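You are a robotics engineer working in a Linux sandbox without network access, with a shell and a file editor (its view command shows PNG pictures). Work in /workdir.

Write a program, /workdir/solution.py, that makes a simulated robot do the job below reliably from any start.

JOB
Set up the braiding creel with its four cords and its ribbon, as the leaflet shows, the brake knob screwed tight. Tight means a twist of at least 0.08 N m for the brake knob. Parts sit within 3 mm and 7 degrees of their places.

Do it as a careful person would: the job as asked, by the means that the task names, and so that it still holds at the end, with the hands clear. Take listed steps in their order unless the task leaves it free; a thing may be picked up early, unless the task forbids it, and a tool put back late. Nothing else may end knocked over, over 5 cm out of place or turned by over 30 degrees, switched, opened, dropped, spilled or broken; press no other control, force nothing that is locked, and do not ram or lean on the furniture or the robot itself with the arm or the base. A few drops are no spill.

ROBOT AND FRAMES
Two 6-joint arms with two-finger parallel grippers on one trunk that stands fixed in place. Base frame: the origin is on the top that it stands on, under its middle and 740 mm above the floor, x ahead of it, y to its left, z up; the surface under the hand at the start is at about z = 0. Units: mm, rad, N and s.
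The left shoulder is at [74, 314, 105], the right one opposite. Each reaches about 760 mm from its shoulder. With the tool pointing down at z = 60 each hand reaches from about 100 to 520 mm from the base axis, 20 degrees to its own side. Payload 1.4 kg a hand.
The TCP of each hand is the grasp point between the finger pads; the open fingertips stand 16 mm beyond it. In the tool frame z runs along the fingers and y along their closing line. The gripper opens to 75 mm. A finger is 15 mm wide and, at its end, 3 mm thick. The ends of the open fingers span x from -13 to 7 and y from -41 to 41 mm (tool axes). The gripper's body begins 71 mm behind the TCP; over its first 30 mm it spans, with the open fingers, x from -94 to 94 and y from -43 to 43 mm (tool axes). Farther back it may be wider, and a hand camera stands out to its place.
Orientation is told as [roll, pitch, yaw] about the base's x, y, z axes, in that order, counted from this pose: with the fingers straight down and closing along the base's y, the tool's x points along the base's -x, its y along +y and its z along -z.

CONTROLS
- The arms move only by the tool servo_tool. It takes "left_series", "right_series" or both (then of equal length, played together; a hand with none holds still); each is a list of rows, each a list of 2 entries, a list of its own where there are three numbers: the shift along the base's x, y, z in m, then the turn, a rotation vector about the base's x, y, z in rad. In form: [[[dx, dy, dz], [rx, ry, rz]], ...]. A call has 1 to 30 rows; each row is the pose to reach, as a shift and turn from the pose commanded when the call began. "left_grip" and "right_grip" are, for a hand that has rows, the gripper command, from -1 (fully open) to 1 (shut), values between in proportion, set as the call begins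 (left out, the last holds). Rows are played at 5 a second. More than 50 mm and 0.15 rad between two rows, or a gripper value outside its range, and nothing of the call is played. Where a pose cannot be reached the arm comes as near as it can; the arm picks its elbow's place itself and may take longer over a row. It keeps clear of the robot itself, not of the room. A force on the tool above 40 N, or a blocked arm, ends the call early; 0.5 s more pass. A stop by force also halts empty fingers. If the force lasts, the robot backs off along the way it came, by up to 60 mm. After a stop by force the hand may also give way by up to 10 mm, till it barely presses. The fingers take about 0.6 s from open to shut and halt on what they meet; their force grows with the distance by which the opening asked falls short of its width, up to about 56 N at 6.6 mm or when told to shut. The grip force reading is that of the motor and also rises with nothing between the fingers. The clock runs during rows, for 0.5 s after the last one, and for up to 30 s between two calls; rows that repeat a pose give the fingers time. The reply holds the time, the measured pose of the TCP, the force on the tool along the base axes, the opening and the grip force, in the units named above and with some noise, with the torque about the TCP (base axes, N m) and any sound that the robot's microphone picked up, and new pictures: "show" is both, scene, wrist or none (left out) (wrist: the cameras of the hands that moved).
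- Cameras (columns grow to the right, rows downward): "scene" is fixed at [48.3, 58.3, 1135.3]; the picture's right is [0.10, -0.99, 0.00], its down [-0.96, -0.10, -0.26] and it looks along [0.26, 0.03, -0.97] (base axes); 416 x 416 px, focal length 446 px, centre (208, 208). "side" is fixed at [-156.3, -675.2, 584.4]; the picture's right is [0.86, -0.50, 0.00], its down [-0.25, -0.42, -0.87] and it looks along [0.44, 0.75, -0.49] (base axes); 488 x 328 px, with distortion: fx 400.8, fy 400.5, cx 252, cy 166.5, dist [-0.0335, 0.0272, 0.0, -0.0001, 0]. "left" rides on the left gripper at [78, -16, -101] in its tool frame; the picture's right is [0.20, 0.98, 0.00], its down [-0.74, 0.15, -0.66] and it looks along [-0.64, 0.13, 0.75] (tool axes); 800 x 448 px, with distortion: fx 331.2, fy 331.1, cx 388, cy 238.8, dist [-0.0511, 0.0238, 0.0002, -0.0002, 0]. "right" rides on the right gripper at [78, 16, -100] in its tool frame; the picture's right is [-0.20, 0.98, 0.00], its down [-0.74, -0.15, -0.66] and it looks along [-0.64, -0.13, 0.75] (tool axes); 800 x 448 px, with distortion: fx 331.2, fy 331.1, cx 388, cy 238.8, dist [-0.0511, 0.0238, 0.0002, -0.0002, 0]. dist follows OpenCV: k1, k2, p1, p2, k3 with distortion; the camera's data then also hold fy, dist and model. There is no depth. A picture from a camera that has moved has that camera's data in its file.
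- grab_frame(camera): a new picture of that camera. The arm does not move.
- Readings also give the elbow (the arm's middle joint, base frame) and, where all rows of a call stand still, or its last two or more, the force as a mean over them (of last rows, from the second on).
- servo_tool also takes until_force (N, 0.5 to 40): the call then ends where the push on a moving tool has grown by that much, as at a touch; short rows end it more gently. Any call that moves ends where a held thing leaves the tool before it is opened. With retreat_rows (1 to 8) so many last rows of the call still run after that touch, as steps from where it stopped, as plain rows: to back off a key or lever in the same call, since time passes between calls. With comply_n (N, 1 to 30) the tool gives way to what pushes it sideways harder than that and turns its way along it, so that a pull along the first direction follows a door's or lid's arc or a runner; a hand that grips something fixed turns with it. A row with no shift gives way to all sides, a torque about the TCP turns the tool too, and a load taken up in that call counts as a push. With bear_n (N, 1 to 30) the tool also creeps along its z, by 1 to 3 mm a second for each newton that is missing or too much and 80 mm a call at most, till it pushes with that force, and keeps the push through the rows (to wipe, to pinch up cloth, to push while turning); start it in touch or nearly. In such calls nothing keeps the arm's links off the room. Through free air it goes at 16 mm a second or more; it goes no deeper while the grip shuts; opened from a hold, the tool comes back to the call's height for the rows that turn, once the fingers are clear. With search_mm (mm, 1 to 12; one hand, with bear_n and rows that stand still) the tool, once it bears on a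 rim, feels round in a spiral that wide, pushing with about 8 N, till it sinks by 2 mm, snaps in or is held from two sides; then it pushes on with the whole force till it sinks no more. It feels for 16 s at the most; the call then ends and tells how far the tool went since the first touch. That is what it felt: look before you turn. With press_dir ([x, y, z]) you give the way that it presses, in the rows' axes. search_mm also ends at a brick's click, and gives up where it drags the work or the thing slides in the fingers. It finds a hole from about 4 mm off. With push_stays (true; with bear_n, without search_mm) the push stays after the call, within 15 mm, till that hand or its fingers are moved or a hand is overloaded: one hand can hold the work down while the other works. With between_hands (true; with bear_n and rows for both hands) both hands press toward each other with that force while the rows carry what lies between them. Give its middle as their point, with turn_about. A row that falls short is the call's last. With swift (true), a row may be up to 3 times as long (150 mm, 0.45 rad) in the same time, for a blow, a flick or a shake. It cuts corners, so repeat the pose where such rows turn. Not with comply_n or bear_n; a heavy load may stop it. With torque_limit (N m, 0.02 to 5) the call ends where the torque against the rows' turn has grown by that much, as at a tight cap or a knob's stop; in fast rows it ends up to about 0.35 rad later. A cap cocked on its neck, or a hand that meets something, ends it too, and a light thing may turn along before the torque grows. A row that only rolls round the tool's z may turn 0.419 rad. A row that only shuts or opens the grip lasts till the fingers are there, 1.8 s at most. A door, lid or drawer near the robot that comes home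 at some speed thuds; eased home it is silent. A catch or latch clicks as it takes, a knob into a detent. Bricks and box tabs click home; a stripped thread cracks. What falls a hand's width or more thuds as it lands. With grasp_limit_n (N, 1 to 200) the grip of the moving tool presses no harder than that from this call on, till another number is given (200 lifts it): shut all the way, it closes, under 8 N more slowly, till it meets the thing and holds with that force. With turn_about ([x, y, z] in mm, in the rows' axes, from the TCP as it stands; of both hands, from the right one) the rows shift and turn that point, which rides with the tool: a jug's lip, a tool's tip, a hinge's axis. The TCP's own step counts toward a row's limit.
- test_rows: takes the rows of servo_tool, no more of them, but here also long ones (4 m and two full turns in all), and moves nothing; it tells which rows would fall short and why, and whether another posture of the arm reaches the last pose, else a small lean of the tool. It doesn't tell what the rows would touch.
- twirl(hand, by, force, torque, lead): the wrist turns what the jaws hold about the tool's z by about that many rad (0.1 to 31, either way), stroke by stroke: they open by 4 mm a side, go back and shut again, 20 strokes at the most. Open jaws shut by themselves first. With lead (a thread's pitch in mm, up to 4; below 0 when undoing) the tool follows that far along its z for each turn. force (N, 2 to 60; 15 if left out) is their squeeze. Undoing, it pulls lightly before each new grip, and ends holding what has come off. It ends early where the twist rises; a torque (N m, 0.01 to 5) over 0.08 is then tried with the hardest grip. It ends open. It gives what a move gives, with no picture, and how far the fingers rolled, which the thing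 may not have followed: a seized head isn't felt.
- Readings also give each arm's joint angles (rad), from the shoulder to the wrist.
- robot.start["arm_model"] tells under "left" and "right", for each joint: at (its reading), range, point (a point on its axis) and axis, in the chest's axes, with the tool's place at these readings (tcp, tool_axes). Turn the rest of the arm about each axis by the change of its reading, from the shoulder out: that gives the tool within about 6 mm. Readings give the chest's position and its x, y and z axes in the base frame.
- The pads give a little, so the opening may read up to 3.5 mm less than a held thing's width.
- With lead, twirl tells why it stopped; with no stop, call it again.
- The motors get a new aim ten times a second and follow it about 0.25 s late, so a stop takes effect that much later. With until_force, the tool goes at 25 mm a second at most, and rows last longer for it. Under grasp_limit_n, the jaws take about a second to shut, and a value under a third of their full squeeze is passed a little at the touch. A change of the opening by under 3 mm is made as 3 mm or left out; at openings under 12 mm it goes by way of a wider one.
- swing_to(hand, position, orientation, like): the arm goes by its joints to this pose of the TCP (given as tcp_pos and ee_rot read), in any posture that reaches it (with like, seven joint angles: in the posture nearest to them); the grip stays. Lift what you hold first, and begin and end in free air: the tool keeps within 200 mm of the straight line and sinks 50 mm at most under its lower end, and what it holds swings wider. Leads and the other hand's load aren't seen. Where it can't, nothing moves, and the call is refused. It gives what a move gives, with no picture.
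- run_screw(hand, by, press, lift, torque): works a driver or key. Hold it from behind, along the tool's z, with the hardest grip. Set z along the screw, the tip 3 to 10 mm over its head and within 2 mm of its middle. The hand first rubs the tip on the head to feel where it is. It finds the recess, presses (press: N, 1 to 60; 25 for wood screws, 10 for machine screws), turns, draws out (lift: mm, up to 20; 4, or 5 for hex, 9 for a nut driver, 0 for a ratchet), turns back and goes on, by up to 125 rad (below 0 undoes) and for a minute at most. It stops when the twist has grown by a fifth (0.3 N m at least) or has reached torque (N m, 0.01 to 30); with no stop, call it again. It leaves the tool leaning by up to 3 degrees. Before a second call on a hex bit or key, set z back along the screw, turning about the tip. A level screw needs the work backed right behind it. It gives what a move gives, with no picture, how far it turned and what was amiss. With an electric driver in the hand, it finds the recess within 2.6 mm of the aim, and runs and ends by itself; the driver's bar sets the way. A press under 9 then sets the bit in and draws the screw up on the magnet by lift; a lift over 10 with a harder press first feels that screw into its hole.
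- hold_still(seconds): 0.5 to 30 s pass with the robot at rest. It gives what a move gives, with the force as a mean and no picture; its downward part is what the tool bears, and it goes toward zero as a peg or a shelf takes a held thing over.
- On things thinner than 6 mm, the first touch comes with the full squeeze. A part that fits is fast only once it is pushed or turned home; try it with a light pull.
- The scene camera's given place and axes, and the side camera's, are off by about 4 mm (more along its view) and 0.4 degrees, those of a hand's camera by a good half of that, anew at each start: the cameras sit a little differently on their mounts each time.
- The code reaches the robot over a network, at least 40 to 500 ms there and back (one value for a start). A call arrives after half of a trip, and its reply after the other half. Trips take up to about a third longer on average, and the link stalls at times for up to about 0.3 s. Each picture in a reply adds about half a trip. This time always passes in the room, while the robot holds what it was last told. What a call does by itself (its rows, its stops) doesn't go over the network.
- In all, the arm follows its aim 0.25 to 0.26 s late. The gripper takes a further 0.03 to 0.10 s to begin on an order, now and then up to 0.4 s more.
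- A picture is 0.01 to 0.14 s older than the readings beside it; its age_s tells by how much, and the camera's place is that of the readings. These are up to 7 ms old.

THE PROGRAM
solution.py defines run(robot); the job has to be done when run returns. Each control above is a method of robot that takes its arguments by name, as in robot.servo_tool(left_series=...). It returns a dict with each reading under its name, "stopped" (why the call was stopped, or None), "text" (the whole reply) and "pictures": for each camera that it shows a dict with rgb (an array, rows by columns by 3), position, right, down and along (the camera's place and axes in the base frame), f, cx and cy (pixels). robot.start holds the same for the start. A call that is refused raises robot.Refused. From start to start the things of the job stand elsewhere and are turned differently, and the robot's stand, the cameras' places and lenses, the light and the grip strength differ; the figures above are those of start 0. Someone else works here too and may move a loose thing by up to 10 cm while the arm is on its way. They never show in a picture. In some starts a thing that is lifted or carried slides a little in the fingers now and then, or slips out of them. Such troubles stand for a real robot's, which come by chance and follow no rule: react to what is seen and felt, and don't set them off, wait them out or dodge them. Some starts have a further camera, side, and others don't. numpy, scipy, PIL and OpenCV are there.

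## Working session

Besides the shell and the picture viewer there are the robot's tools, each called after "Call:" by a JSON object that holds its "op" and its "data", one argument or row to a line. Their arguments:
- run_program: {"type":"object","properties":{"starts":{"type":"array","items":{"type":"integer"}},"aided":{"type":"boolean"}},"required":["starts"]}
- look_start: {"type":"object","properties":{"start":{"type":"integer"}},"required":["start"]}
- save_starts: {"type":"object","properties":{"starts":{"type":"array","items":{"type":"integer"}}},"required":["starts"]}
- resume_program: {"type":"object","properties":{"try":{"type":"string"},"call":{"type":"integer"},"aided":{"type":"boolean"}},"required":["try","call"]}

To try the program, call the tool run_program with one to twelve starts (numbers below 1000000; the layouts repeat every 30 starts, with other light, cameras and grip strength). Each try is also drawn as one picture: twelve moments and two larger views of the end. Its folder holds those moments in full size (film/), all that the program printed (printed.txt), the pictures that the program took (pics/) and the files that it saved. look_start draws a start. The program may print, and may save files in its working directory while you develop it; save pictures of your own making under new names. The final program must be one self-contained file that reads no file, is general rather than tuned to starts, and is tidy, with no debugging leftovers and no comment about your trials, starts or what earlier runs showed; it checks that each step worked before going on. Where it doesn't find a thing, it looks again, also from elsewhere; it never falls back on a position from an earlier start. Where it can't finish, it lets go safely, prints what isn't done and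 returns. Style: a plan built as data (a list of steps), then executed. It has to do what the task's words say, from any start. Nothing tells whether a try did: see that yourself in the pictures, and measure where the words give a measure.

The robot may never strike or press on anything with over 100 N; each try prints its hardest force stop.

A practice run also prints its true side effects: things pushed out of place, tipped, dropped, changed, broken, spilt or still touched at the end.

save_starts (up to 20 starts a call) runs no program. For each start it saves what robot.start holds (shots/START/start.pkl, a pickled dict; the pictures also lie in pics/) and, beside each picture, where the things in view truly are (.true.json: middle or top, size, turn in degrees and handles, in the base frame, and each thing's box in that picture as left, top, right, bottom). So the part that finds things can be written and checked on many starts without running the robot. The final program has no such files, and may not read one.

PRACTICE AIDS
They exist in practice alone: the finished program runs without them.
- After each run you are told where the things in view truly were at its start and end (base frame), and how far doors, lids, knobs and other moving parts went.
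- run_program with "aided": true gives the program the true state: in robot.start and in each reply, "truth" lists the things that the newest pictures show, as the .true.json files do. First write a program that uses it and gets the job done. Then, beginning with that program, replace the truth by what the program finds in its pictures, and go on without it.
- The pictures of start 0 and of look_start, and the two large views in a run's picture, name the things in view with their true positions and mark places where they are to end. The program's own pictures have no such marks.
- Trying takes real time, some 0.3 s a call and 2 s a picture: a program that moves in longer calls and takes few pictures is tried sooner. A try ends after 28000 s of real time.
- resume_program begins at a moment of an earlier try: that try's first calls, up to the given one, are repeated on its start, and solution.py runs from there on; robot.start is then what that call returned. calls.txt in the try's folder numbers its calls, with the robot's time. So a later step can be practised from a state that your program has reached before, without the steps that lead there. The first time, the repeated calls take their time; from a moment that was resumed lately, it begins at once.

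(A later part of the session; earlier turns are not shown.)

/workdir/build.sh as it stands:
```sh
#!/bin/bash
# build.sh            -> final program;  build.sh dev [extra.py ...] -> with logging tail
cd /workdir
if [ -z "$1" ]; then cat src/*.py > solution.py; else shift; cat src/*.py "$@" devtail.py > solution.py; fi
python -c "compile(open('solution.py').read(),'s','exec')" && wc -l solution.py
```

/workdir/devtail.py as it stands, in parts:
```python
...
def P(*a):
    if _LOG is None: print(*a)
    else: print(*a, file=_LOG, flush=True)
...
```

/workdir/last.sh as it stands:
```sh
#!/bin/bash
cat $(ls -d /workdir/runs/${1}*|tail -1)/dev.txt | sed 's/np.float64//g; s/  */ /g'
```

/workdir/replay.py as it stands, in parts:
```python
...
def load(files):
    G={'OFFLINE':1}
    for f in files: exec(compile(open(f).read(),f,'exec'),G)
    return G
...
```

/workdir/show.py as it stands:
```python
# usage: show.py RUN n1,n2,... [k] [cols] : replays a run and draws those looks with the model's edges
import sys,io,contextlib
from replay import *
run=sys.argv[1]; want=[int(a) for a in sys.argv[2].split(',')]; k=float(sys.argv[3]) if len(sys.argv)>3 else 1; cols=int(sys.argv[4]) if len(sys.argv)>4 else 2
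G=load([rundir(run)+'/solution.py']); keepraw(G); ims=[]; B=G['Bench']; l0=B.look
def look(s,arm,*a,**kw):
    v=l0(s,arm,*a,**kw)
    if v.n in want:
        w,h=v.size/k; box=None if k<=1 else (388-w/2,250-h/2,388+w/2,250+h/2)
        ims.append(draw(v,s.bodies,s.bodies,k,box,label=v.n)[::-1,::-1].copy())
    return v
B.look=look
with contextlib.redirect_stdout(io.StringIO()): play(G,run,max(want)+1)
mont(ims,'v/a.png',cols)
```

View /workdir/runs/025_start31/film.png

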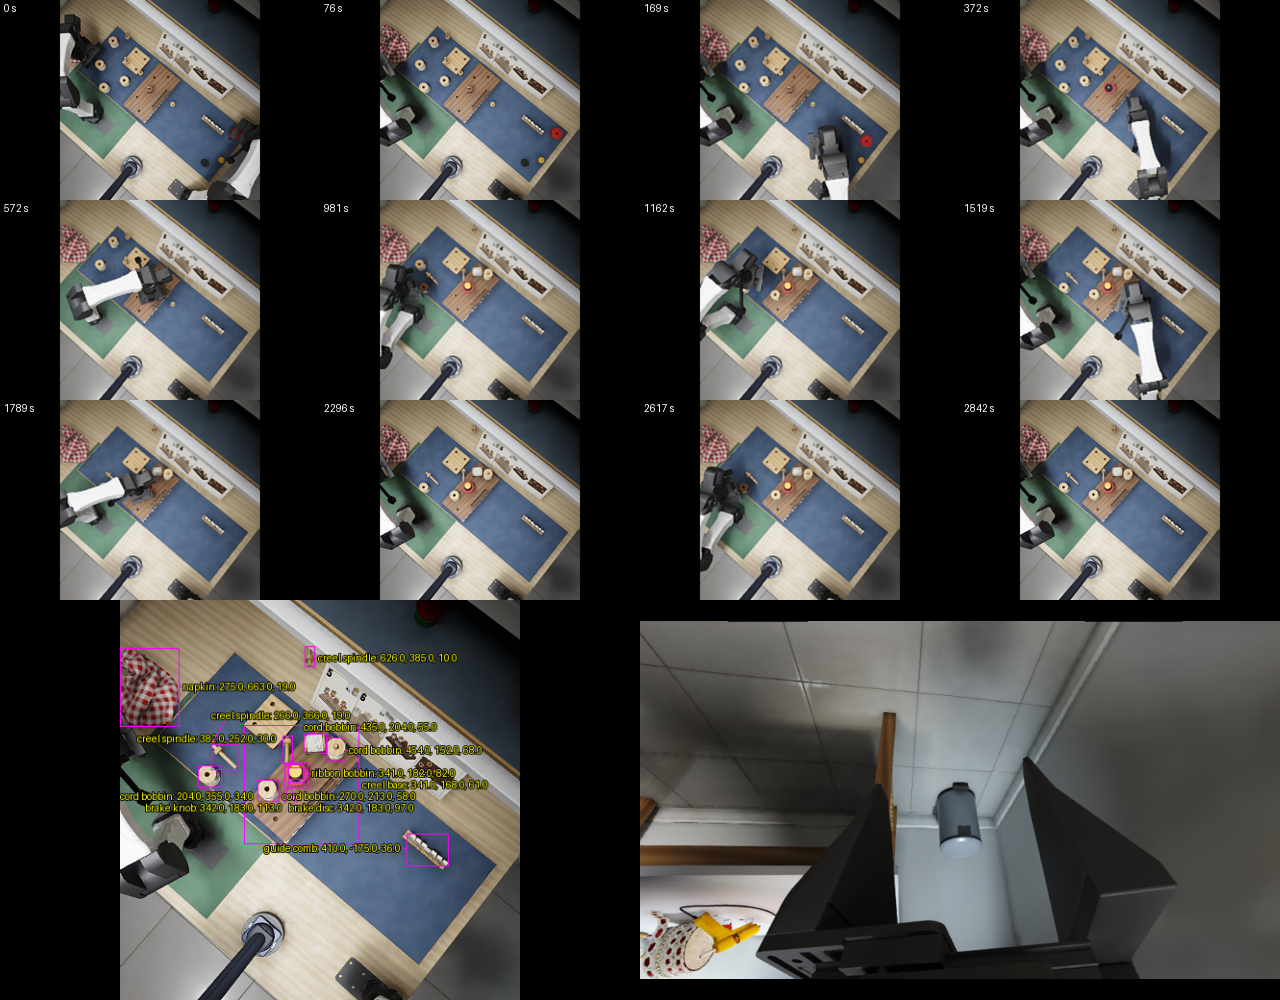

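```bash
cd /workdir && ./last.sh 025_start31 | awk '/===== #322/,/===== TROUBLE #372/' | cut -c1-170 | head -48; ls -la --time-style=full-iso runs/025_start3*/pics | grep -E " (000|001|00.)_" | head; ls -la --time-style=full-iso runs/025_start3*/*.txt; sed -n 340,348p runs/025_start31/calls.txt | cut -c1-200
```

```text
===== #322 cord bobbin L t16 p44 r0/6 c0.2 [-45 140 9]>[112 -12 43] seat 1s
 look l #324 [-0.8 -0.8 -0.5 0.5 0.3 1.1] 242/282 
 locate cord bobbin 0.82 [-0.1 -0.5 -0. 0.4 -0.9 0. ] [-44.9 139. 9.3] err [ 0.1 -1. 0.3] tilt 0/0
 #325 miss [ 1.2 0.2 1.4 0. -5.2 -0.2] F [-0.2, 0.1, 1.5] M [0.02, 0.06, 0.04] w 59.8 0.0 
 look l #326 [ 0. -0.6 0.3 -0.5 1.1 3.3] 180/224 
 locate cord bobbin 0.81 [-0. -0.1 -0.1 -0.3 0.3 -0.2] [-44.9 138.9 9.1] err [ 0.1 -1.1 0.1] tilt 0/0
 #327 miss [ 0.6 0.1 0.7 1.8 -5.8 1. ] F [0.4, 0.1, 1.1] M [-0.02, 0.04, 0.02] w 59.8 0.0 
 #328 grip F [-1.3, -0.2, 3.8] M [0.08, 0.0, -0.03] w 43.0 24.8 
 look l #329 [ 0. 0.2 0. -2.5 0.1 -1.3] 164/209 
 locate cord bobbin 0.78 [ 0.4 0.4 -0. -1. 0.7 -0.4] [-44.5 139.3 9.1] err [ 0.5 -1.6 0.1] tilt 0/0
 look l #332 [ 0.2 -0.5 1.4 1.9 3.8 -0.6] 279/305 held 152/210 [109. -11.3 117.6]err [ 0.2 -1.3 -0.4] tilt 0/0
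 locate cord bobbin 0.70 [ 0.1 -0. -0.3 -0.6 4.2 0. ] [109.1 -11.3 117.3] err [ 0.4 -1.3 -0.7] tilt 0/0
 locate cord bobbin 0.63 [ 9.3 -1.2 -3.8 -25.4 -117.9 -1.6] [118.3 -12.5 113.8] err [ 6.5 -1.9 -4.4] tilt 0/7
 #333 miss [-0. 1.2 -1.5 5.3 8.1 6.1] F [1.9, -1.6, 2.2] M [0.01, 0.02, -0.01] w 43.0 25.0 [111.7 -10.6 107.4]
 #334 miss [0.3 0.9 0.2 1.4 3.9 1.4] F [2.0, 0.1, 0.8] M [0.04, 0.03, -0.01] w 43.0 25.3 [112.1 -11.1 104.2]
 look l #335 [ 0. -0.2 -0.1 1.3 -0.3 2.1] 284/314 held 150/210 [112.3 -11. 104.2]err [ 0.4 -1. 0.2] tilt 0/0
 locate cord bobbin 0.69 [-0. -0. -0.2 -0.5 4.1 0. ] [112.2 -10.9 104.4] err [ 0.3 -1. 0.4] tilt 0/0
 locate cord bobbin 0.62 [ 9.3 -0.9 -3.7 -21.3 -117.9 -1.6] [121.5 -11.8 100.8] err [ 6.5 -1.4 -3.4] tilt 0/7
 #336 miss [ 0.9 0.6 -2. 2.6 3.5 2.9] F [1.8, -1.5, 0.7] M [0.01, 0.01, 0.02] w 43.0 25.0 [112.7 -11.3 101.9]
 #337 miss [ 0.9 0.6 -2. 2.9 1.3 3.1] F [0.2, 0.7, -0.7] M [0.02, -0.03, 0.01] w 43.0 24.8 [112.8 -11.2 102. ]
 #338 miss [0.5 0.6 0.8 2.7 0.9 3.1] F [0.3, -0.4, -1.2] M [0.01, -0.03, 0.03] w 43.0 24.9 [112.4 -11.3 104.7]
 #339 miss [-2. -0. -1. -6.1 15.2 -1.5] F [2.6, -1.2, 2.4] M [0.01, 0.02, 0.06] w 43.0 26.0 [109.4 -12.3 91. ]
 #340 miss [ 8. -4.4 43.9 -46. -108.2 -1.3] F [-2.4, 1.8, 12.2] M [0.0, 0.12, -0.02] w 42.7 26.6 [124.3 -18.2 86.1]
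 #341 grip F [0.5, 0.3, -0.1] M [0.02, -0.03, -0.03] w 59.8 0.0 [115.2 -13.2 51.9]
 look l #343 [-2. -1.6 3.1 0.2 2.9 -2.3] 186/244 
===== #343 cord bobbin L t8 p44 r1/1 c0.1 [ 72 319 9]>[66 40 43] seat 0s
 #344 servo_tool: heard: thud None
 look l #345 [ 0.6 0.9 -0.3 -0.9 -1.9 3.4] 195/208 
 locate cord bobbin 0.83 [ 0.2 0.1 0.2 -0.2 -0.1 -0.2] [ 72.6 318.8 9.1] err [ 0.6 -0.2 0.1] tilt 0/0
 #346 miss [-0. 2.7 -0.9 -4.6 3.8 6.5] F [0.1, 0.4, 0.1] M [0.0, -0.06, -0.02] w 59.8 0.2 
 #347 servo_tool: heard: thud, thud None
 #347 miss [ 0.7 2.5 -1.7 -3.7 -0. 4.4] F [2.4, 1.0, 0.7] M [-0.02, 0.0, 0.02] w 59.8 0.1 
 #348 miss [ 0.1 1.9 -2.1 -0.7 5. 3. ] F [2.7, 0.8, 0.7] M [0.0, 0.0, 0.02] w 59.8 0.0 
 #349 miss [-0.7 1.1 -1. 2.3 -1.1 2.6] F [0.4, 0.6, 1.2] M [-0.01, 0.02, -0.02] w 59.8 0.0 
 look l #350 [ 0.2 0.7 -0.3 -0.6 -0.8 0.4] 174/187 
 locate cord bobbin 0.78 [ 0.1 0. -0. 0.1 0.5 -0. ] [ 72.7 318.9 9.1] err [ 0.7 -0.1 0.1] tilt 0/0
 #351 miss [-0.2 1.8 1. 2.1 -3.1 2.8] F [-0.7, -0.2, 1.2] M [0.02, 0.01, 0.02] w 59.8 0.1 
 #352 miss [-0.2 0.9 0.2 1.9 -2.2 9.8] F [-0.5, 0.5, 0.3] M [-0.01, -0.01, -0.03] w 59.8 0.1 
 #353 grip F [-0.8, -0.1, 1.3] M [0.06, -0.04, -0.03] w 42.7 24.8 
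 look l #354 [ 0.2 0.1 0.3 -1. -1. 0.2] 177/189 
 locate cord bobbin 0.78 [-0.4 0.7 -0. -2.6 -0.5 -1.1] [ 72.3 319.5 9. ] err [ 0.3 -0.4 0. ] tilt 0/0
 look l #357 [ 0.1 -0.5 1.8 -1.1 2.7 -0.5] 299/397 held 156/205 [ 65.8 38.5 116.5]err [-0.2 -0.4 1.5] tilt 0/0
 locate cord bobbin 0.75 [ 0.3 -0.2 -0.6 -2.1 4.1 -0. ] [ 66.1 38.4 115.9] err [ 0.2 -0.5 0.9] tilt 0/0
 locate cord bobbin 0.74 [ 4.1 0.1 -2.6 5.3 -29.1 -0.6] [ 69.9 38.6 114. ] err [ 3.2 -0.4 -1.1] tilt 0/2
 #358 miss [ 1.5 -0. -3. 2.6 7.8 1.7] F [1.4, -0.1, -0.6] M [0.02, 0.02, 0.03] w 42.7 24.8 [ 67.2 40.1 106. ]
 #359 miss [ 0.6 -0.5 -2.7 0.8 8.2 1.4] F [1.8, -0.8, 0.6] M [0.0, 0.0, 0.02] w 42.7 25.2 [ 66.3 39.6 101.3]
 look l #360 [ 0. 0.4 -0.3 -0.3 0.6 -2.5] 305/414 held 154/201 [ 66.6 39.6 101.1]err [ 0.8 -0.4 1.1] tilt 0/0
 locate cord bobbin 0.75 [ 0.3 -0.1 -0.6 -0.8 4.2 0. ] [ 66.6 39.6 101. ] err [ 0.8 -0.4 1. ] tilt 0/0
-rw-r--r-- 1 agent agent    274 1970-01-01 00:00:00.000000000 +0000 000_left.json
-rw-r--r-- 1 agent agent 460686 1970-01-01 00:00:00.000000000 +0000 000_left.png
-rw-r--r-- 1 agent agent    275 1970-01-01 00:00:00.000000000 +0000 000_right.json
-rw-r--r-- 1 agent agent 541210 1970-01-01 00:00:00.000000000 +0000 000_right.png
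-rw-r--r-- 1 agent agent    194 1970-01-01 00:00:00.000000000 +0000 000_scene.json
-rw-r--r-- 1 agent agent 285153 1970-01-01 00:00:00.000000000 +0000 000_scene.png
-rw-r--r-- 1 agent agent    273 1970-01-01 00:00:00.000000000 +0000 000_side.json
-rw-r--r-- 1 agent agent 248149 1970-01-01 00:00:00.000000000 +0000 000_side.png
-rw-r--r-- 1 agent agent    273 1970-01-01 00:00:00.000000000 +0000 000_left.json
-rw-r--r-- 1 agent agent 536305 1970-01-01 00:00:00.000000000 +0000 000_left.png
-rw-r--r-- 1 agent agent 22893 1970-01-01 00:00:00.000000000 +0000 runs/025_start31/calls.txt
-rw-r--r-- 1 agent agent 68969 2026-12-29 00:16:40.694953812 +0000 runs/025_start31/dev.txt
-rw-r--r-- 1 agent agent   949 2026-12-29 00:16:35.891448510 +0000 runs/025_start31/printed.txt
-rw-r--r-- 1 agent agent  9419 1970-01-01 00:00:00.000000000 +0000 runs/025_start32/calls.txt
-rw-r--r-- 1 agent agent 40313 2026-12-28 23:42:35.171373923 +0000 runs/025_start32/dev.txt
-rw-r--r-- 1 agent agent    21 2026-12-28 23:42:28.759373689 +0000 runs/025_start32/printed.txt
340 891.4 s servo_tool
341 893.5 s servo_tool
342 895.6 s servo_tool
343 896.6 s servo_tool
344 903.2 s servo_tool
345 904.2 s servo_tool
346 905.7 s servo_tool
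347 907.0 s servo_tool
348 908.3 s servo_tool
```

```bash
cd /workdir && time python show.py 025_start31 321,335,343,357 1 2
```

```text
real	1m38.299s
user	1m32.664s
sys	0m3.825s
```

View /workdir/v/a.png

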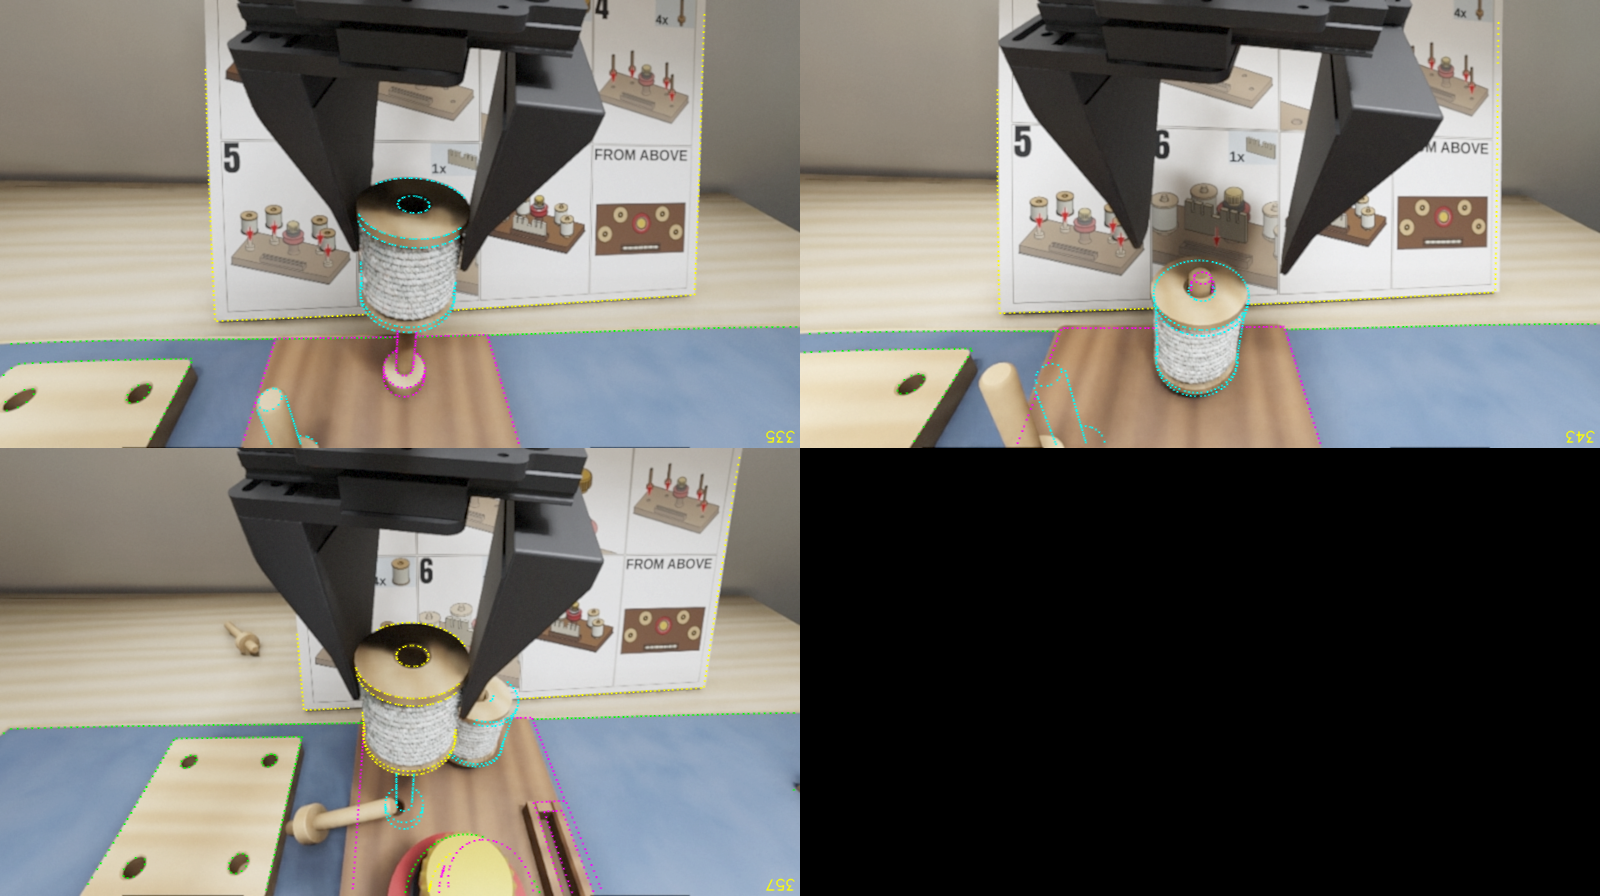

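```bash
cd /workdir && cat > tt.py <<'EOF'
import pickle,sys,glob
L=pickle.load(open(sorted(glob.glob('/workdir/runs/'+sys.argv[1]+'*'))[-1]+'/log.pkl','rb'))
a,b=int(sys.argv[2]),int(sys.argv[3]); names=sys.argv[4].split(',')
B=[t for t in L[0][2]['truth'] if t['name']=='creel base'][0]['centre']
for i in range(a,b+1):
    r=L[i][2]
    if isinstance(r,dict) and r.get('truth') and r.get('pictures'):
        print(i,r['time'],'; '.join('%s %s t%s y%s'%(t['name'].split()[-1][:4],[round(t['centre'][0]-B[0],1),round(t['centre'][1]-B[1],1),t['centre'][2]],t.get('tilt'),t['yaw']) for t in r['truth'] if any(n in t['name'] for n in names)))
EOF
python tt.py 025_start31 300 360 spindle,base; ls runs/025_start31/film
```

```text
300 810.8 base [0.0, 1.0, 61.0] t0 y0.0; spin [112.0, -11.0, 59.0] t0 y-119.0; spin [66.0, 41.0, 59.0] t0 y-79.0; spin [141.0, 286.0, 51.0] t0 y150.0; spin [-66.0, 40.0, 59.0] t0 y135.0
302 817.3 base [0.0, 1.0, 61.0] t0 y0.0; spin [112.0, -11.0, 59.0] t0 y-119.0; spin [66.0, 41.0, 59.0] t0 y-79.0; spin [141.0, 286.0, 51.0] t0 y150.0; spin [-66.0, 40.0, 59.0] t0 y135.0
305 821.7 base [0.0, 1.0, 61.0] t0 y0.0; spin [112.0, -11.0, 59.0] t0 y-119.0; spin [66.0, 41.0, 59.0] t0 y-79.0; spin [141.0, 286.0, 51.0] t0 y150.0; spin [-66.0, 40.0, 59.0] t0 y135.0
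311 830.8 base [0.0, 1.0, 61.0] t0 y0.0; spin [112.0, -11.0, 59.0] t0 y-119.0; spin [66.0, 41.0, 59.0] t0 y-79.0; spin [141.0, 287.0, 52.0] t1 y151.0; spin [-66.0, 40.0, 59.0] t0 y135.0
314 840.8 base [0.0, 1.0, 61.0] t0 y0.0; spin [112.0, -11.0, 59.0] t0 y-119.0; spin [66.0, 41.0, 59.0] t0 y-79.0; spin [-116.0, -12.0, 85.0] t1 y87.0; spin [-66.0, 40.0, 59.0] t0 y135.0
317 845.4 base [0.0, 1.0, 61.0] t0 y0.0; spin [112.0, -11.0, 59.0] t0 y-119.0; spin [66.0, 41.0, 59.0] t0 y-79.0; spin [-113.0, -11.0, 79.0] t0 y88.0; spin [-66.0, 40.0, 59.0] t0 y135.0
322 854.6 base [0.0, 1.0, 61.0] t0 y0.0; spin [112.0, -11.0, 59.0] t0 y-119.0; spin [66.0, 41.0, 59.0] t0 y-79.0; spin [-112.0, -12.0, 59.0] t0 y88.0; spin [-66.0, 40.0, 59.0] t0 y135.0
324 860.9 base [0.0, 1.0, 61.0] t0 y0.0; spin [112.0, -11.0, 59.0] t0 y-119.0; spin [66.0, 41.0, 59.0] t0 y-79.0; spin [-112.0, -12.0, 59.0] t0 y88.0; spin [-66.0, 40.0, 59.0] t0 y135.0
326 864.2 base [0.0, 1.0, 61.0] t0 y0.0; spin [112.0, -11.0, 59.0] t0 y-119.0; spin [66.0, 41.0, 59.0] t0 y-79.0; spin [-112.0, -12.0, 59.0] t0 y88.0; spin [-66.0, 40.0, 59.0] t0 y135.0
329 869.5 base [0.0, 1.0, 61.0] t0 y0.0; spin [112.0, -11.0, 59.0] t0 y-119.0; spin [66.0, 41.0, 59.0] t0 y-79.0; spin [-112.0, -12.0, 59.0] t0 y88.0; spin [-66.0, 40.0, 59.0] t0 y135.0
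332 877.0 base [0.0, 1.0, 61.0] t0 y0.0; spin [112.0, -11.0, 59.0] t0 y-119.0; spin [66.0, 41.0, 59.0] t0 y-79.0; spin [-112.0, -12.0, 59.0] t0 y88.0; spin [-66.0, 40.0, 59.0] t0 y135.0
335 881.5 base [0.0, 1.0, 61.0] t0 y0.0; spin [112.0, -11.0, 59.0] t0 y-119.0; spin [66.0, 41.0, 59.0] t0 y-79.0; spin [-112.0, -12.0, 59.0] t0 y88.0; spin [-66.0, 40.0, 59.0] t0 y135.0
343 896.6 base [2.0, 4.0, 61.0] t0 y0.0; spin [113.0, -9.0, 59.0] t0 y-126.0; spin [63.0, 58.0, 61.0] t2 y-78.0; spin [-110.0, -8.0, 59.0] t0 y88.0; spin [-64.0, 44.0, 59.0] t0 y132.0
345 904.2 base [1.0, 5.0, 61.0] t0 y-1.0; spin [113.0, -9.0, 59.0] t0 y-127.0; spin [61.0, 82.0, 34.0] t59 y-30.0; spin [-121.0, 16.0, 61.0] t7 y73.0; spin [-74.0, 206.0, 19.0] t97 y-85.0
350 911.2 base [1.0, 8.0, 61.0] t0 y-1.0; spin [113.0, -7.0, 59.0] t0 y-121.0; spin [61.0, 83.0, 35.0] t58 y-32.0; spin [286.0, 225.0, 10.0] t97 y-47.0; spin [-74.0, 206.0, 19.0] t97 y-85.0
354 917.7 base [1.0, 8.0, 61.0] t0 y-1.0; spin [113.0, -7.0, 59.0] t0 y-121.0; spin [61.0, 83.0, 34.0] t58 y-32.0; spin [286.0, 225.0, 10.0] t97 y-47.0; spin [-74.0, 206.0, 19.0] t97 y-85.0
357 925.9 base [1.0, 8.0, 61.0] t0 y-1.0; spin [113.0, -7.0, 59.0] t0 y-121.0; spin [61.0, 83.0, 34.0] t58 y-32.0; spin [286.0, 225.0, 10.0] t97 y-47.0; spin [-74.0, 206.0, 19.0] t97 y-85.0
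360 931.3 base [1.0, 8.0, 61.0] t0 y-1.0; spin [113.0, -7.0, 59.0] t0 y-121.0; spin [61.0, 83.0, 34.0] t58 y-32.0; spin [286.0, 225.0, 10.0] t97 y-47.0; spin [-74.0, 206.0, 19.0] t97 y-85.0
00_0s.png
01_76s.png
02_169s.png
03_372s.png
04_572s.png
05_981s.png
06_1162s.png
07_1519s.png
08_1789s.png
09_2296s.png
10_2617s.png
11_2842s.png
```

```bash
cd /workdir && python - <<'EOF'
import pickle
L=pickle.load(open('runs/025_start31/log.pkl','rb'))
calls=[(L[i][0],L[i][1]) for i in range(340,345)]
open('e9.py','w').write('''
CALLS=%r
def main(robot):
    def t(tag):
        r=robot.grab_frame(camera='side' if SIDE else 'scene'); P(tag,r.get('time'),'; '.join('%%s %%s t%%s'%%(t['name'].split()[-1][:4],[round(t['centre'][0]-340,1),round(t['centre'][1]-160,1),t['centre'][2]],t.get('tilt')) for t in r['truth'] if any(n in t['name'] for n in ('spindle','base','cord'))))
    t('0')
    for i,(n,kw) in enumerate(CALLS):
        r=getattr(robot,n)(**kw); P(r['left_tcp_pos'],r['left_contact_force'],r['left_width']); t(340+i)
        if i<3: robot.hold_still(seconds=2); t('  +2s')
SIDE=%r
'''%([(n,eval(repr(k).replace('np.float64',''))) for n,k in calls],'side' in L[0][2]['pictures']))
EOF
./build.sh dev e9.py
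```

```text
1697 solution.py
```

Call:
{"op": "resume_program", "data": {
  "try": "025_start31",
  "call": 339,
  "aided": true
}}

```text
start 31: the program ran to its end; ended at 915 s after 17 calls; force stops 0; side effects: cr bobbin does not stay where it was left; cr spindle does not stay where it was left; picture: runs/026_start31/film.png
truly, at the start (base frame, mm): creel base middle [340.0, 160.0, 61.0], turned 0.0 degrees; creel spindle middle [380.0, 360.0, 52.0], turned -90.0 degrees; cord bobbin middle [412.0, 479.0, 34.0], turned 107.0 degrees; creel spindle middle [379.0, 268.0, 51.0], turned -69.0 degrees; cord bobbin middle [204.0, 355.0, 34.0], turned 113.0 degrees; creel spindle middle [481.0, 446.0, 51.0], turned 150.0 degrees; cord bobbin middle [278.0, 449.0, 34.0], turned -174.0 degrees; creel spindle middle [360.0, 42.0, 51.0], turned 120.0 degrees; cord bobbin middle [295.0, 300.0, 34.0], turned -90.0 degrees; ribbon bobbin middle [452.0, -292.0, 18.0], turned -42.0 degrees; brake disc middle [242.0, -262.0, 15.0], turned 12.0 degrees; guide comb middle [410.0, -175.0, 36.0], turned -90.0 degrees; brake knob middle [303.0, -311.0, 20.0], turned -46.0 degrees; napkin middle [275.0, 663.0, 19.0], its own corners [[280.0, 776.0, 1.0], [317.0, 684.0, 1.0], [235.0, 569.0, 1.0], [190.0, 722.0, 1.0]], 33% lying open; blue work board middle [340.0, 100.0, 13.0], turned -90.0 degrees; leaflet middle [622.0, 85.0, 133.0], turned -87.0 degrees
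truly, at the end (base frame, mm): creel base middle [344.0, 170.0, 61.0], turned 0.0 degrees; creel spindle middle [456.0, 158.0, 59.0], turned -148.0 degrees; cord bobbin middle [412.0, 479.0, 34.0], turned 107.0 degrees; creel spindle middle [402.0, 187.0, 60.0], turned -53.0 degrees; cord bobbin middle [204.0, 355.0, 34.0], turned 113.0 degrees; creel spindle middle [233.0, 157.0, 59.0], turned 93.0 degrees; cord bobbin middle [278.0, 449.0, 34.0], turned -174.0 degrees; creel spindle middle [406.0, -12.0, 19.0], turned 117.0 degrees; cord bobbin middle [456.0, 160.0, 68.0], turned -98.0 degrees; ribbon bobbin middle [344.0, 184.0, 82.0], turned -23.0 degrees; brake disc middle [344.0, 184.0, 97.0], turned 76.0 degrees; guide comb middle [410.0, -175.0, 36.0], turned -90.0 degrees; brake knob middle [344.0, 185.0, 113.0], turned 30.0 degrees; napkin middle [275.0, 663.0, 19.0], its own corners [[280.0, 776.0, 1.0], [317.0, 684.0, 1.0], [235.0, 569.0, 1.0], [190.0, 722.0, 1.0]], 33% lying open; blue work board middle [340.0, 100.0, 13.0], turned -90.0 degrees; purple work board middle [500.0, 165.0, -182.0], turned -90.0 degrees
```

```bash
cd /workdir; ./last.sh 026
```

```text
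0 None base [0.0, 2.0, 61.0] t0; spin [114.0, -12.0, 60.0] t5; bobb [72.0, 319.0, 34.0] t0; spin [62.0, 52.0, 61.0] t1; bobb [-136.0, 195.0, 34.0] t0; spin [-111.0, -11.0, 59.0] t0; bobb [-62.0, 289.0, 34.0] t0; spin [-66.0, 41.0, 59.0] t0; bobb [110.0, -14.0, 117.0] t17
[455.1, 143.5, 127.3] [-2.1, 1.3, 8.7] 43.0
340 None base [0.0, 2.0, 61.0] t0; spin [111.0, -10.0, 60.0] t2; bobb [72.0, 319.0, 34.0] t0; spin [61.0, 54.0, 59.0] t0; bobb [-136.0, 195.0, 34.0] t0; spin [-112.0, -10.0, 59.0] t0; bobb [-62.0, 289.0, 34.0] t0; spin [-66.0, 45.0, 60.0] t4; bobb [110.0, -10.0, 83.0] t1
 +2s None base [0.0, 3.0, 61.0] t0; spin [112.0, -9.0, 59.0] t1; bobb [72.0, 319.0, 34.0] t0; spin [63.0, 33.0, 59.0] t2; bobb [-136.0, 195.0, 34.0] t0; spin [-112.0, -9.0, 60.0] t0; bobb [-62.0, 289.0, 34.0] t0; spin [66.0, -172.0, 19.0] t97; bobb [111.0, -10.0, 81.0] t1
[449.3, 148.4, 95.3] [0.0, 0.6, 0.5] 59.8
341 None base [0.0, 4.0, 61.0] t0; spin [112.0, -7.0, 59.0] t0; bobb [72.0, 319.0, 34.0] t0; spin [61.0, 36.0, 61.0] t2; bobb [-136.0, 195.0, 34.0] t0; spin [-112.0, -8.0, 59.0] t0; bobb [-62.0, 289.0, 34.0] t0; spin [66.0, -172.0, 19.0] t97; bobb [112.0, -7.0, 68.0] t0
 +2s None base [1.0, 5.0, 61.0] t0; spin [112.0, -5.0, 59.0] t0; bobb [72.0, 319.0, 34.0] t0; spin [60.0, 30.0, 60.0] t2; bobb [-136.0, 195.0, 34.0] t0; spin [-111.0, -7.0, 59.0] t0; bobb [-62.0, 289.0, 34.0] t0; spin [66.0, -172.0, 19.0] t97; bobb [112.0, -5.0, 68.0] t0
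[450.7, 148.3, 131.6] [-2.3, 0.7, -0.9] 59.8
342 None base [1.0, 6.0, 61.0] t0; spin [113.0, -5.0, 59.0] t0; bobb [72.0, 319.0, 34.0] t0; spin [60.0, 23.0, 65.0] t4; bobb [-136.0, 195.0, 34.0] t0; spin [-110.0, -6.0, 59.0] t0; bobb [-62.0, 289.0, 34.0] t0; spin [66.0, -172.0, 19.0] t97; bobb [114.0, -5.0, 68.0] t0
 +2s None base [2.0, 7.0, 61.0] t0; spin [114.0, -4.0, 59.0] t0; bobb [72.0, 319.0, 34.0] t0; spin [61.0, 25.0, 60.0] t4; bobb [-136.0, 195.0, 34.0] t0; spin [-109.0, -5.0, 59.0] t0; bobb [-62.0, 289.0, 34.0] t0; spin [66.0, -172.0, 19.0] t97; bobb [113.0, -4.0, 68.0] t0
[450.6, 148.3, 131.7] [-2.5, 1.1, -1.1] 59.8
343 None base [2.0, 8.0, 61.0] t0; spin [114.0, -3.0, 59.0] t0; bobb [72.0, 319.0, 34.0] t0; spin [62.0, 30.0, 61.0] t1; bobb [-136.0, 195.0, 34.0] t0; spin [-109.0, -5.0, 59.0] t0; bobb [-62.0, 289.0, 34.0] t0; spin [66.0, -172.0, 19.0] t97; bobb [113.0, -3.0, 68.0] t0
[408.2, 484.6, 80.0] [-0.6, -0.3, 0.4] 59.8
344 None base [4.0, 10.0, 61.0] t0; spin [116.0, -2.0, 59.0] t0; bobb [72.0, 319.0, 34.0] t0; spin [61.0, 31.0, 60.0] t2; bobb [-136.0, 195.0, 34.0] t0; spin [-108.0, -3.0, 59.0] t0; bobb [-62.0, 289.0, 34.0] t0; spin [66.0, -172.0, 19.0] t97; bobb [116.0, -1.0, 68.0] t0
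cpu 0 s, 17 calls
```

```bash
cd /workdir && cat > mk9.py <<'EOF'
import pickle,sys
L=pickle.load(open('runs/025_start31/log.pkl','rb'))
calls=[(L[i][0],L[i][1]) for i in range(336,341)]
open('e9.py','w').write('''
CALLS=%r
def t(robot,tag):
    r=robot.grab_frame(camera='scene'); P(tag,'; '.join('%%s %%s t%%s'%%(t['name'].split()[-1][:4],[round(t['centre'][0]-340,1),round(t['centre'][1]-160,1),t['centre'][2]],t.get('tilt')) for t in r['truth'] if any(n in t['name'] for n in ('spindle','base','cord')) and t['centre'][1]<260))
'''%([(n,eval(repr(k).replace('np.float64',''))) for n,k in calls],))
for n,k in calls: print(n,[[round(1000*x,1) for x in r[0]] for r in k['left_series']])
EOF
python mk9.py; cat >> e9.py <<'EOF'
def main(robot):
    t(robot,'0')
    for i,(n,kw) in enumerate(CALLS[:4]):
        r=getattr(robot,n)(**kw,show='wrist' if i>1 else 'none'); P(r['left_tcp_pos'],r['left_contact_force'],r['left_width']); t(robot,336+i)
EOF
./build.sh dev e9.py
```

```text
servo_tool [[0.0, -0.5, -0.5], [0.0, -0.5, -0.5]]
servo_tool [[-0.0, 0.0, 3.7], [-0.0, 0.0, 3.7]]
servo_tool [[-0.1, 0.4, 3.9], [-0.1, 0.4, 3.9]]
servo_tool [[1.3, 2.1, -9.4], [0.8, 0.9, -11.9], [0.8, 0.7, -14.5], [0.8, 1.0, -17.0], [0.7, 0.8, -19.6], [0.7, 0.8, -19.6]]
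servo_tool [[-1.6, 0.6, -4.9], [-0.9, 1.9, -8.7], [-0.7, 1.9, -12.5], [-0.9, 0.8, -16.3], [-0.7, 0.8, -20.1], [-0.5, 0.7, -23.9], [-0.4, 0.3, -27.7], [-0.3, 0.3, -31.5], [-0.1, 0.3, -35.3], [0.1, 0.2, -39.1], [0.3, 0.2, -42.9], [0.5, 0.2, -46.7], [0.7, 0.1, -50.5], [0.7, 0.1, -50.5]]
1695 solution.py
```

Call:
{"op": "resume_program", "data": {
  "try": "025_start31",
  "call": 335,
  "aided": true
}}

```text
start 31: the program ran to its end; ended at 891 s after 9 calls; force stops 0; side effects: cr bobbin is still touched; picture: runs/027_start31/film.png
truly, at the start (base frame, mm): creel base middle [340.0, 160.0, 61.0], turned 0.0 degrees; creel spindle middle [380.0, 360.0, 52.0], turned -90.0 degrees; cord bobbin middle [412.0, 479.0, 34.0], turned 107.0 degrees; creel spindle middle [379.0, 268.0, 51.0], turned -69.0 degrees; cord bobbin middle [204.0, 355.0, 34.0], turned 113.0 degrees; creel spindle middle [481.0, 446.0, 51.0], turned 150.0 degrees; cord bobbin middle [278.0, 449.0, 34.0], turned -174.0 degrees; creel spindle middle [360.0, 42.0, 51.0], turned 120.0 degrees; cord bobbin middle [295.0, 300.0, 34.0], turned -90.0 degrees; ribbon bobbin middle [452.0, -292.0, 18.0], turned -42.0 degrees; brake disc middle [242.0, -262.0, 15.0], turned 12.0 degrees; guide comb middle [410.0, -175.0, 36.0], turned -90.0 degrees; brake knob middle [303.0, -311.0, 20.0], turned -46.0 degrees; napkin middle [275.0, 663.0, 19.0], its own corners [[280.0, 776.0, 1.0], [317.0, 684.0, 1.0], [235.0, 569.0, 1.0], [190.0, 722.0, 1.0]], 33% lying open; blue work board middle [340.0, 100.0, 13.0], turned -90.0 degrees; leaflet middle [622.0, 85.0, 133.0], turned -87.0 degrees
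truly, at the end (base frame, mm): creel base middle [340.0, 161.0, 61.0], turned 0.0 degrees; creel spindle middle [452.0, 149.0, 59.0], turned -119.0 degrees; cord bobbin middle [412.0, 479.0, 34.0], turned 107.0 degrees; creel spindle middle [406.0, 201.0, 59.0], turned -79.0 degrees; cord bobbin middle [204.0, 355.0, 34.0], turned 113.0 degrees; creel spindle middle [228.0, 148.0, 59.0], turned 88.0 degrees; cord bobbin middle [278.0, 449.0, 34.0], turned -174.0 degrees; creel spindle middle [274.0, 200.0, 59.0], turned 135.0 degrees; cord bobbin middle [451.0, 149.0, 114.0], turned -105.0 degrees; ribbon bobbin middle [341.0, 175.0, 82.0], turned -23.0 degrees; brake disc middle [339.0, 176.0, 97.0], turned 77.0 degrees; guide comb middle [410.0, -175.0, 36.0], turned -90.0 degrees; brake knob middle [340.0, 176.0, 113.0], turned 29.0 degrees; blue work board middle [340.0, 100.0, 13.0], turned -90.0 degrees; leaflet middle [622.0, 85.0, 133.0], turned -87.0 degrees; purple work board middle [500.0, 165.0, -182.0], turned -90.0 degrees
```

```bash
cd /workdir; ./last.sh 027
```

```text
0 base [0.0, 1.0, 61.0] t0; spin [112.0, -11.0, 59.0] t0; spin [66.0, 41.0, 59.0] t0; spin [-112.0, -12.0, 59.0] t0; spin [-66.0, 40.0, 59.0] t0; bobb [112.0, -10.0, 129.0] t0
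[448.6, 148.0, 144.8] [1.6, -0.8, 0.0] 43.0
336 base [0.0, 1.0, 61.0] t0; spin [112.0, -11.0, 59.0] t0; spin [66.0, 41.0, 59.0] t0; spin [-112.0, -12.0, 59.0] t0; spin [-66.0, 40.0, 59.0] t0; bobb [112.0, -10.0, 127.0] t0
[448.6, 148.0, 145.0] [1.0, -0.1, -0.5] 43.0
337 base [0.0, 1.0, 61.0] t0; spin [112.0, -11.0, 59.0] t0; spin [66.0, 41.0, 59.0] t0; spin [-112.0, -12.0, 59.0] t0; spin [-66.0, 40.0, 59.0] t0; bobb [112.0, -10.0, 127.0] t0
[447.7, 148.2, 147.8] [-0.1, 0.5, -1.7] 43.0
338 base [0.0, 1.0, 61.0] t0; spin [112.0, -11.0, 59.0] t0; spin [66.0, 41.0, 59.0] t0; spin [-112.0, -12.0, 59.0] t0; spin [-66.0, 40.0, 59.0] t0; bobb [111.0, -10.0, 130.0] t0
[448.2, 148.2, 132.1] [2.4, -1.1, 0.2] 43.0
339 base [0.0, 1.0, 61.0] t0; spin [112.0, -11.0, 59.0] t0; spin [66.0, 41.0, 59.0] t0; spin [-112.0, -12.0, 59.0] t0; spin [-66.0, 40.0, 59.0] t0; bobb [111.0, -11.0, 114.0] t0
cpu 0 s, 9 calls
```

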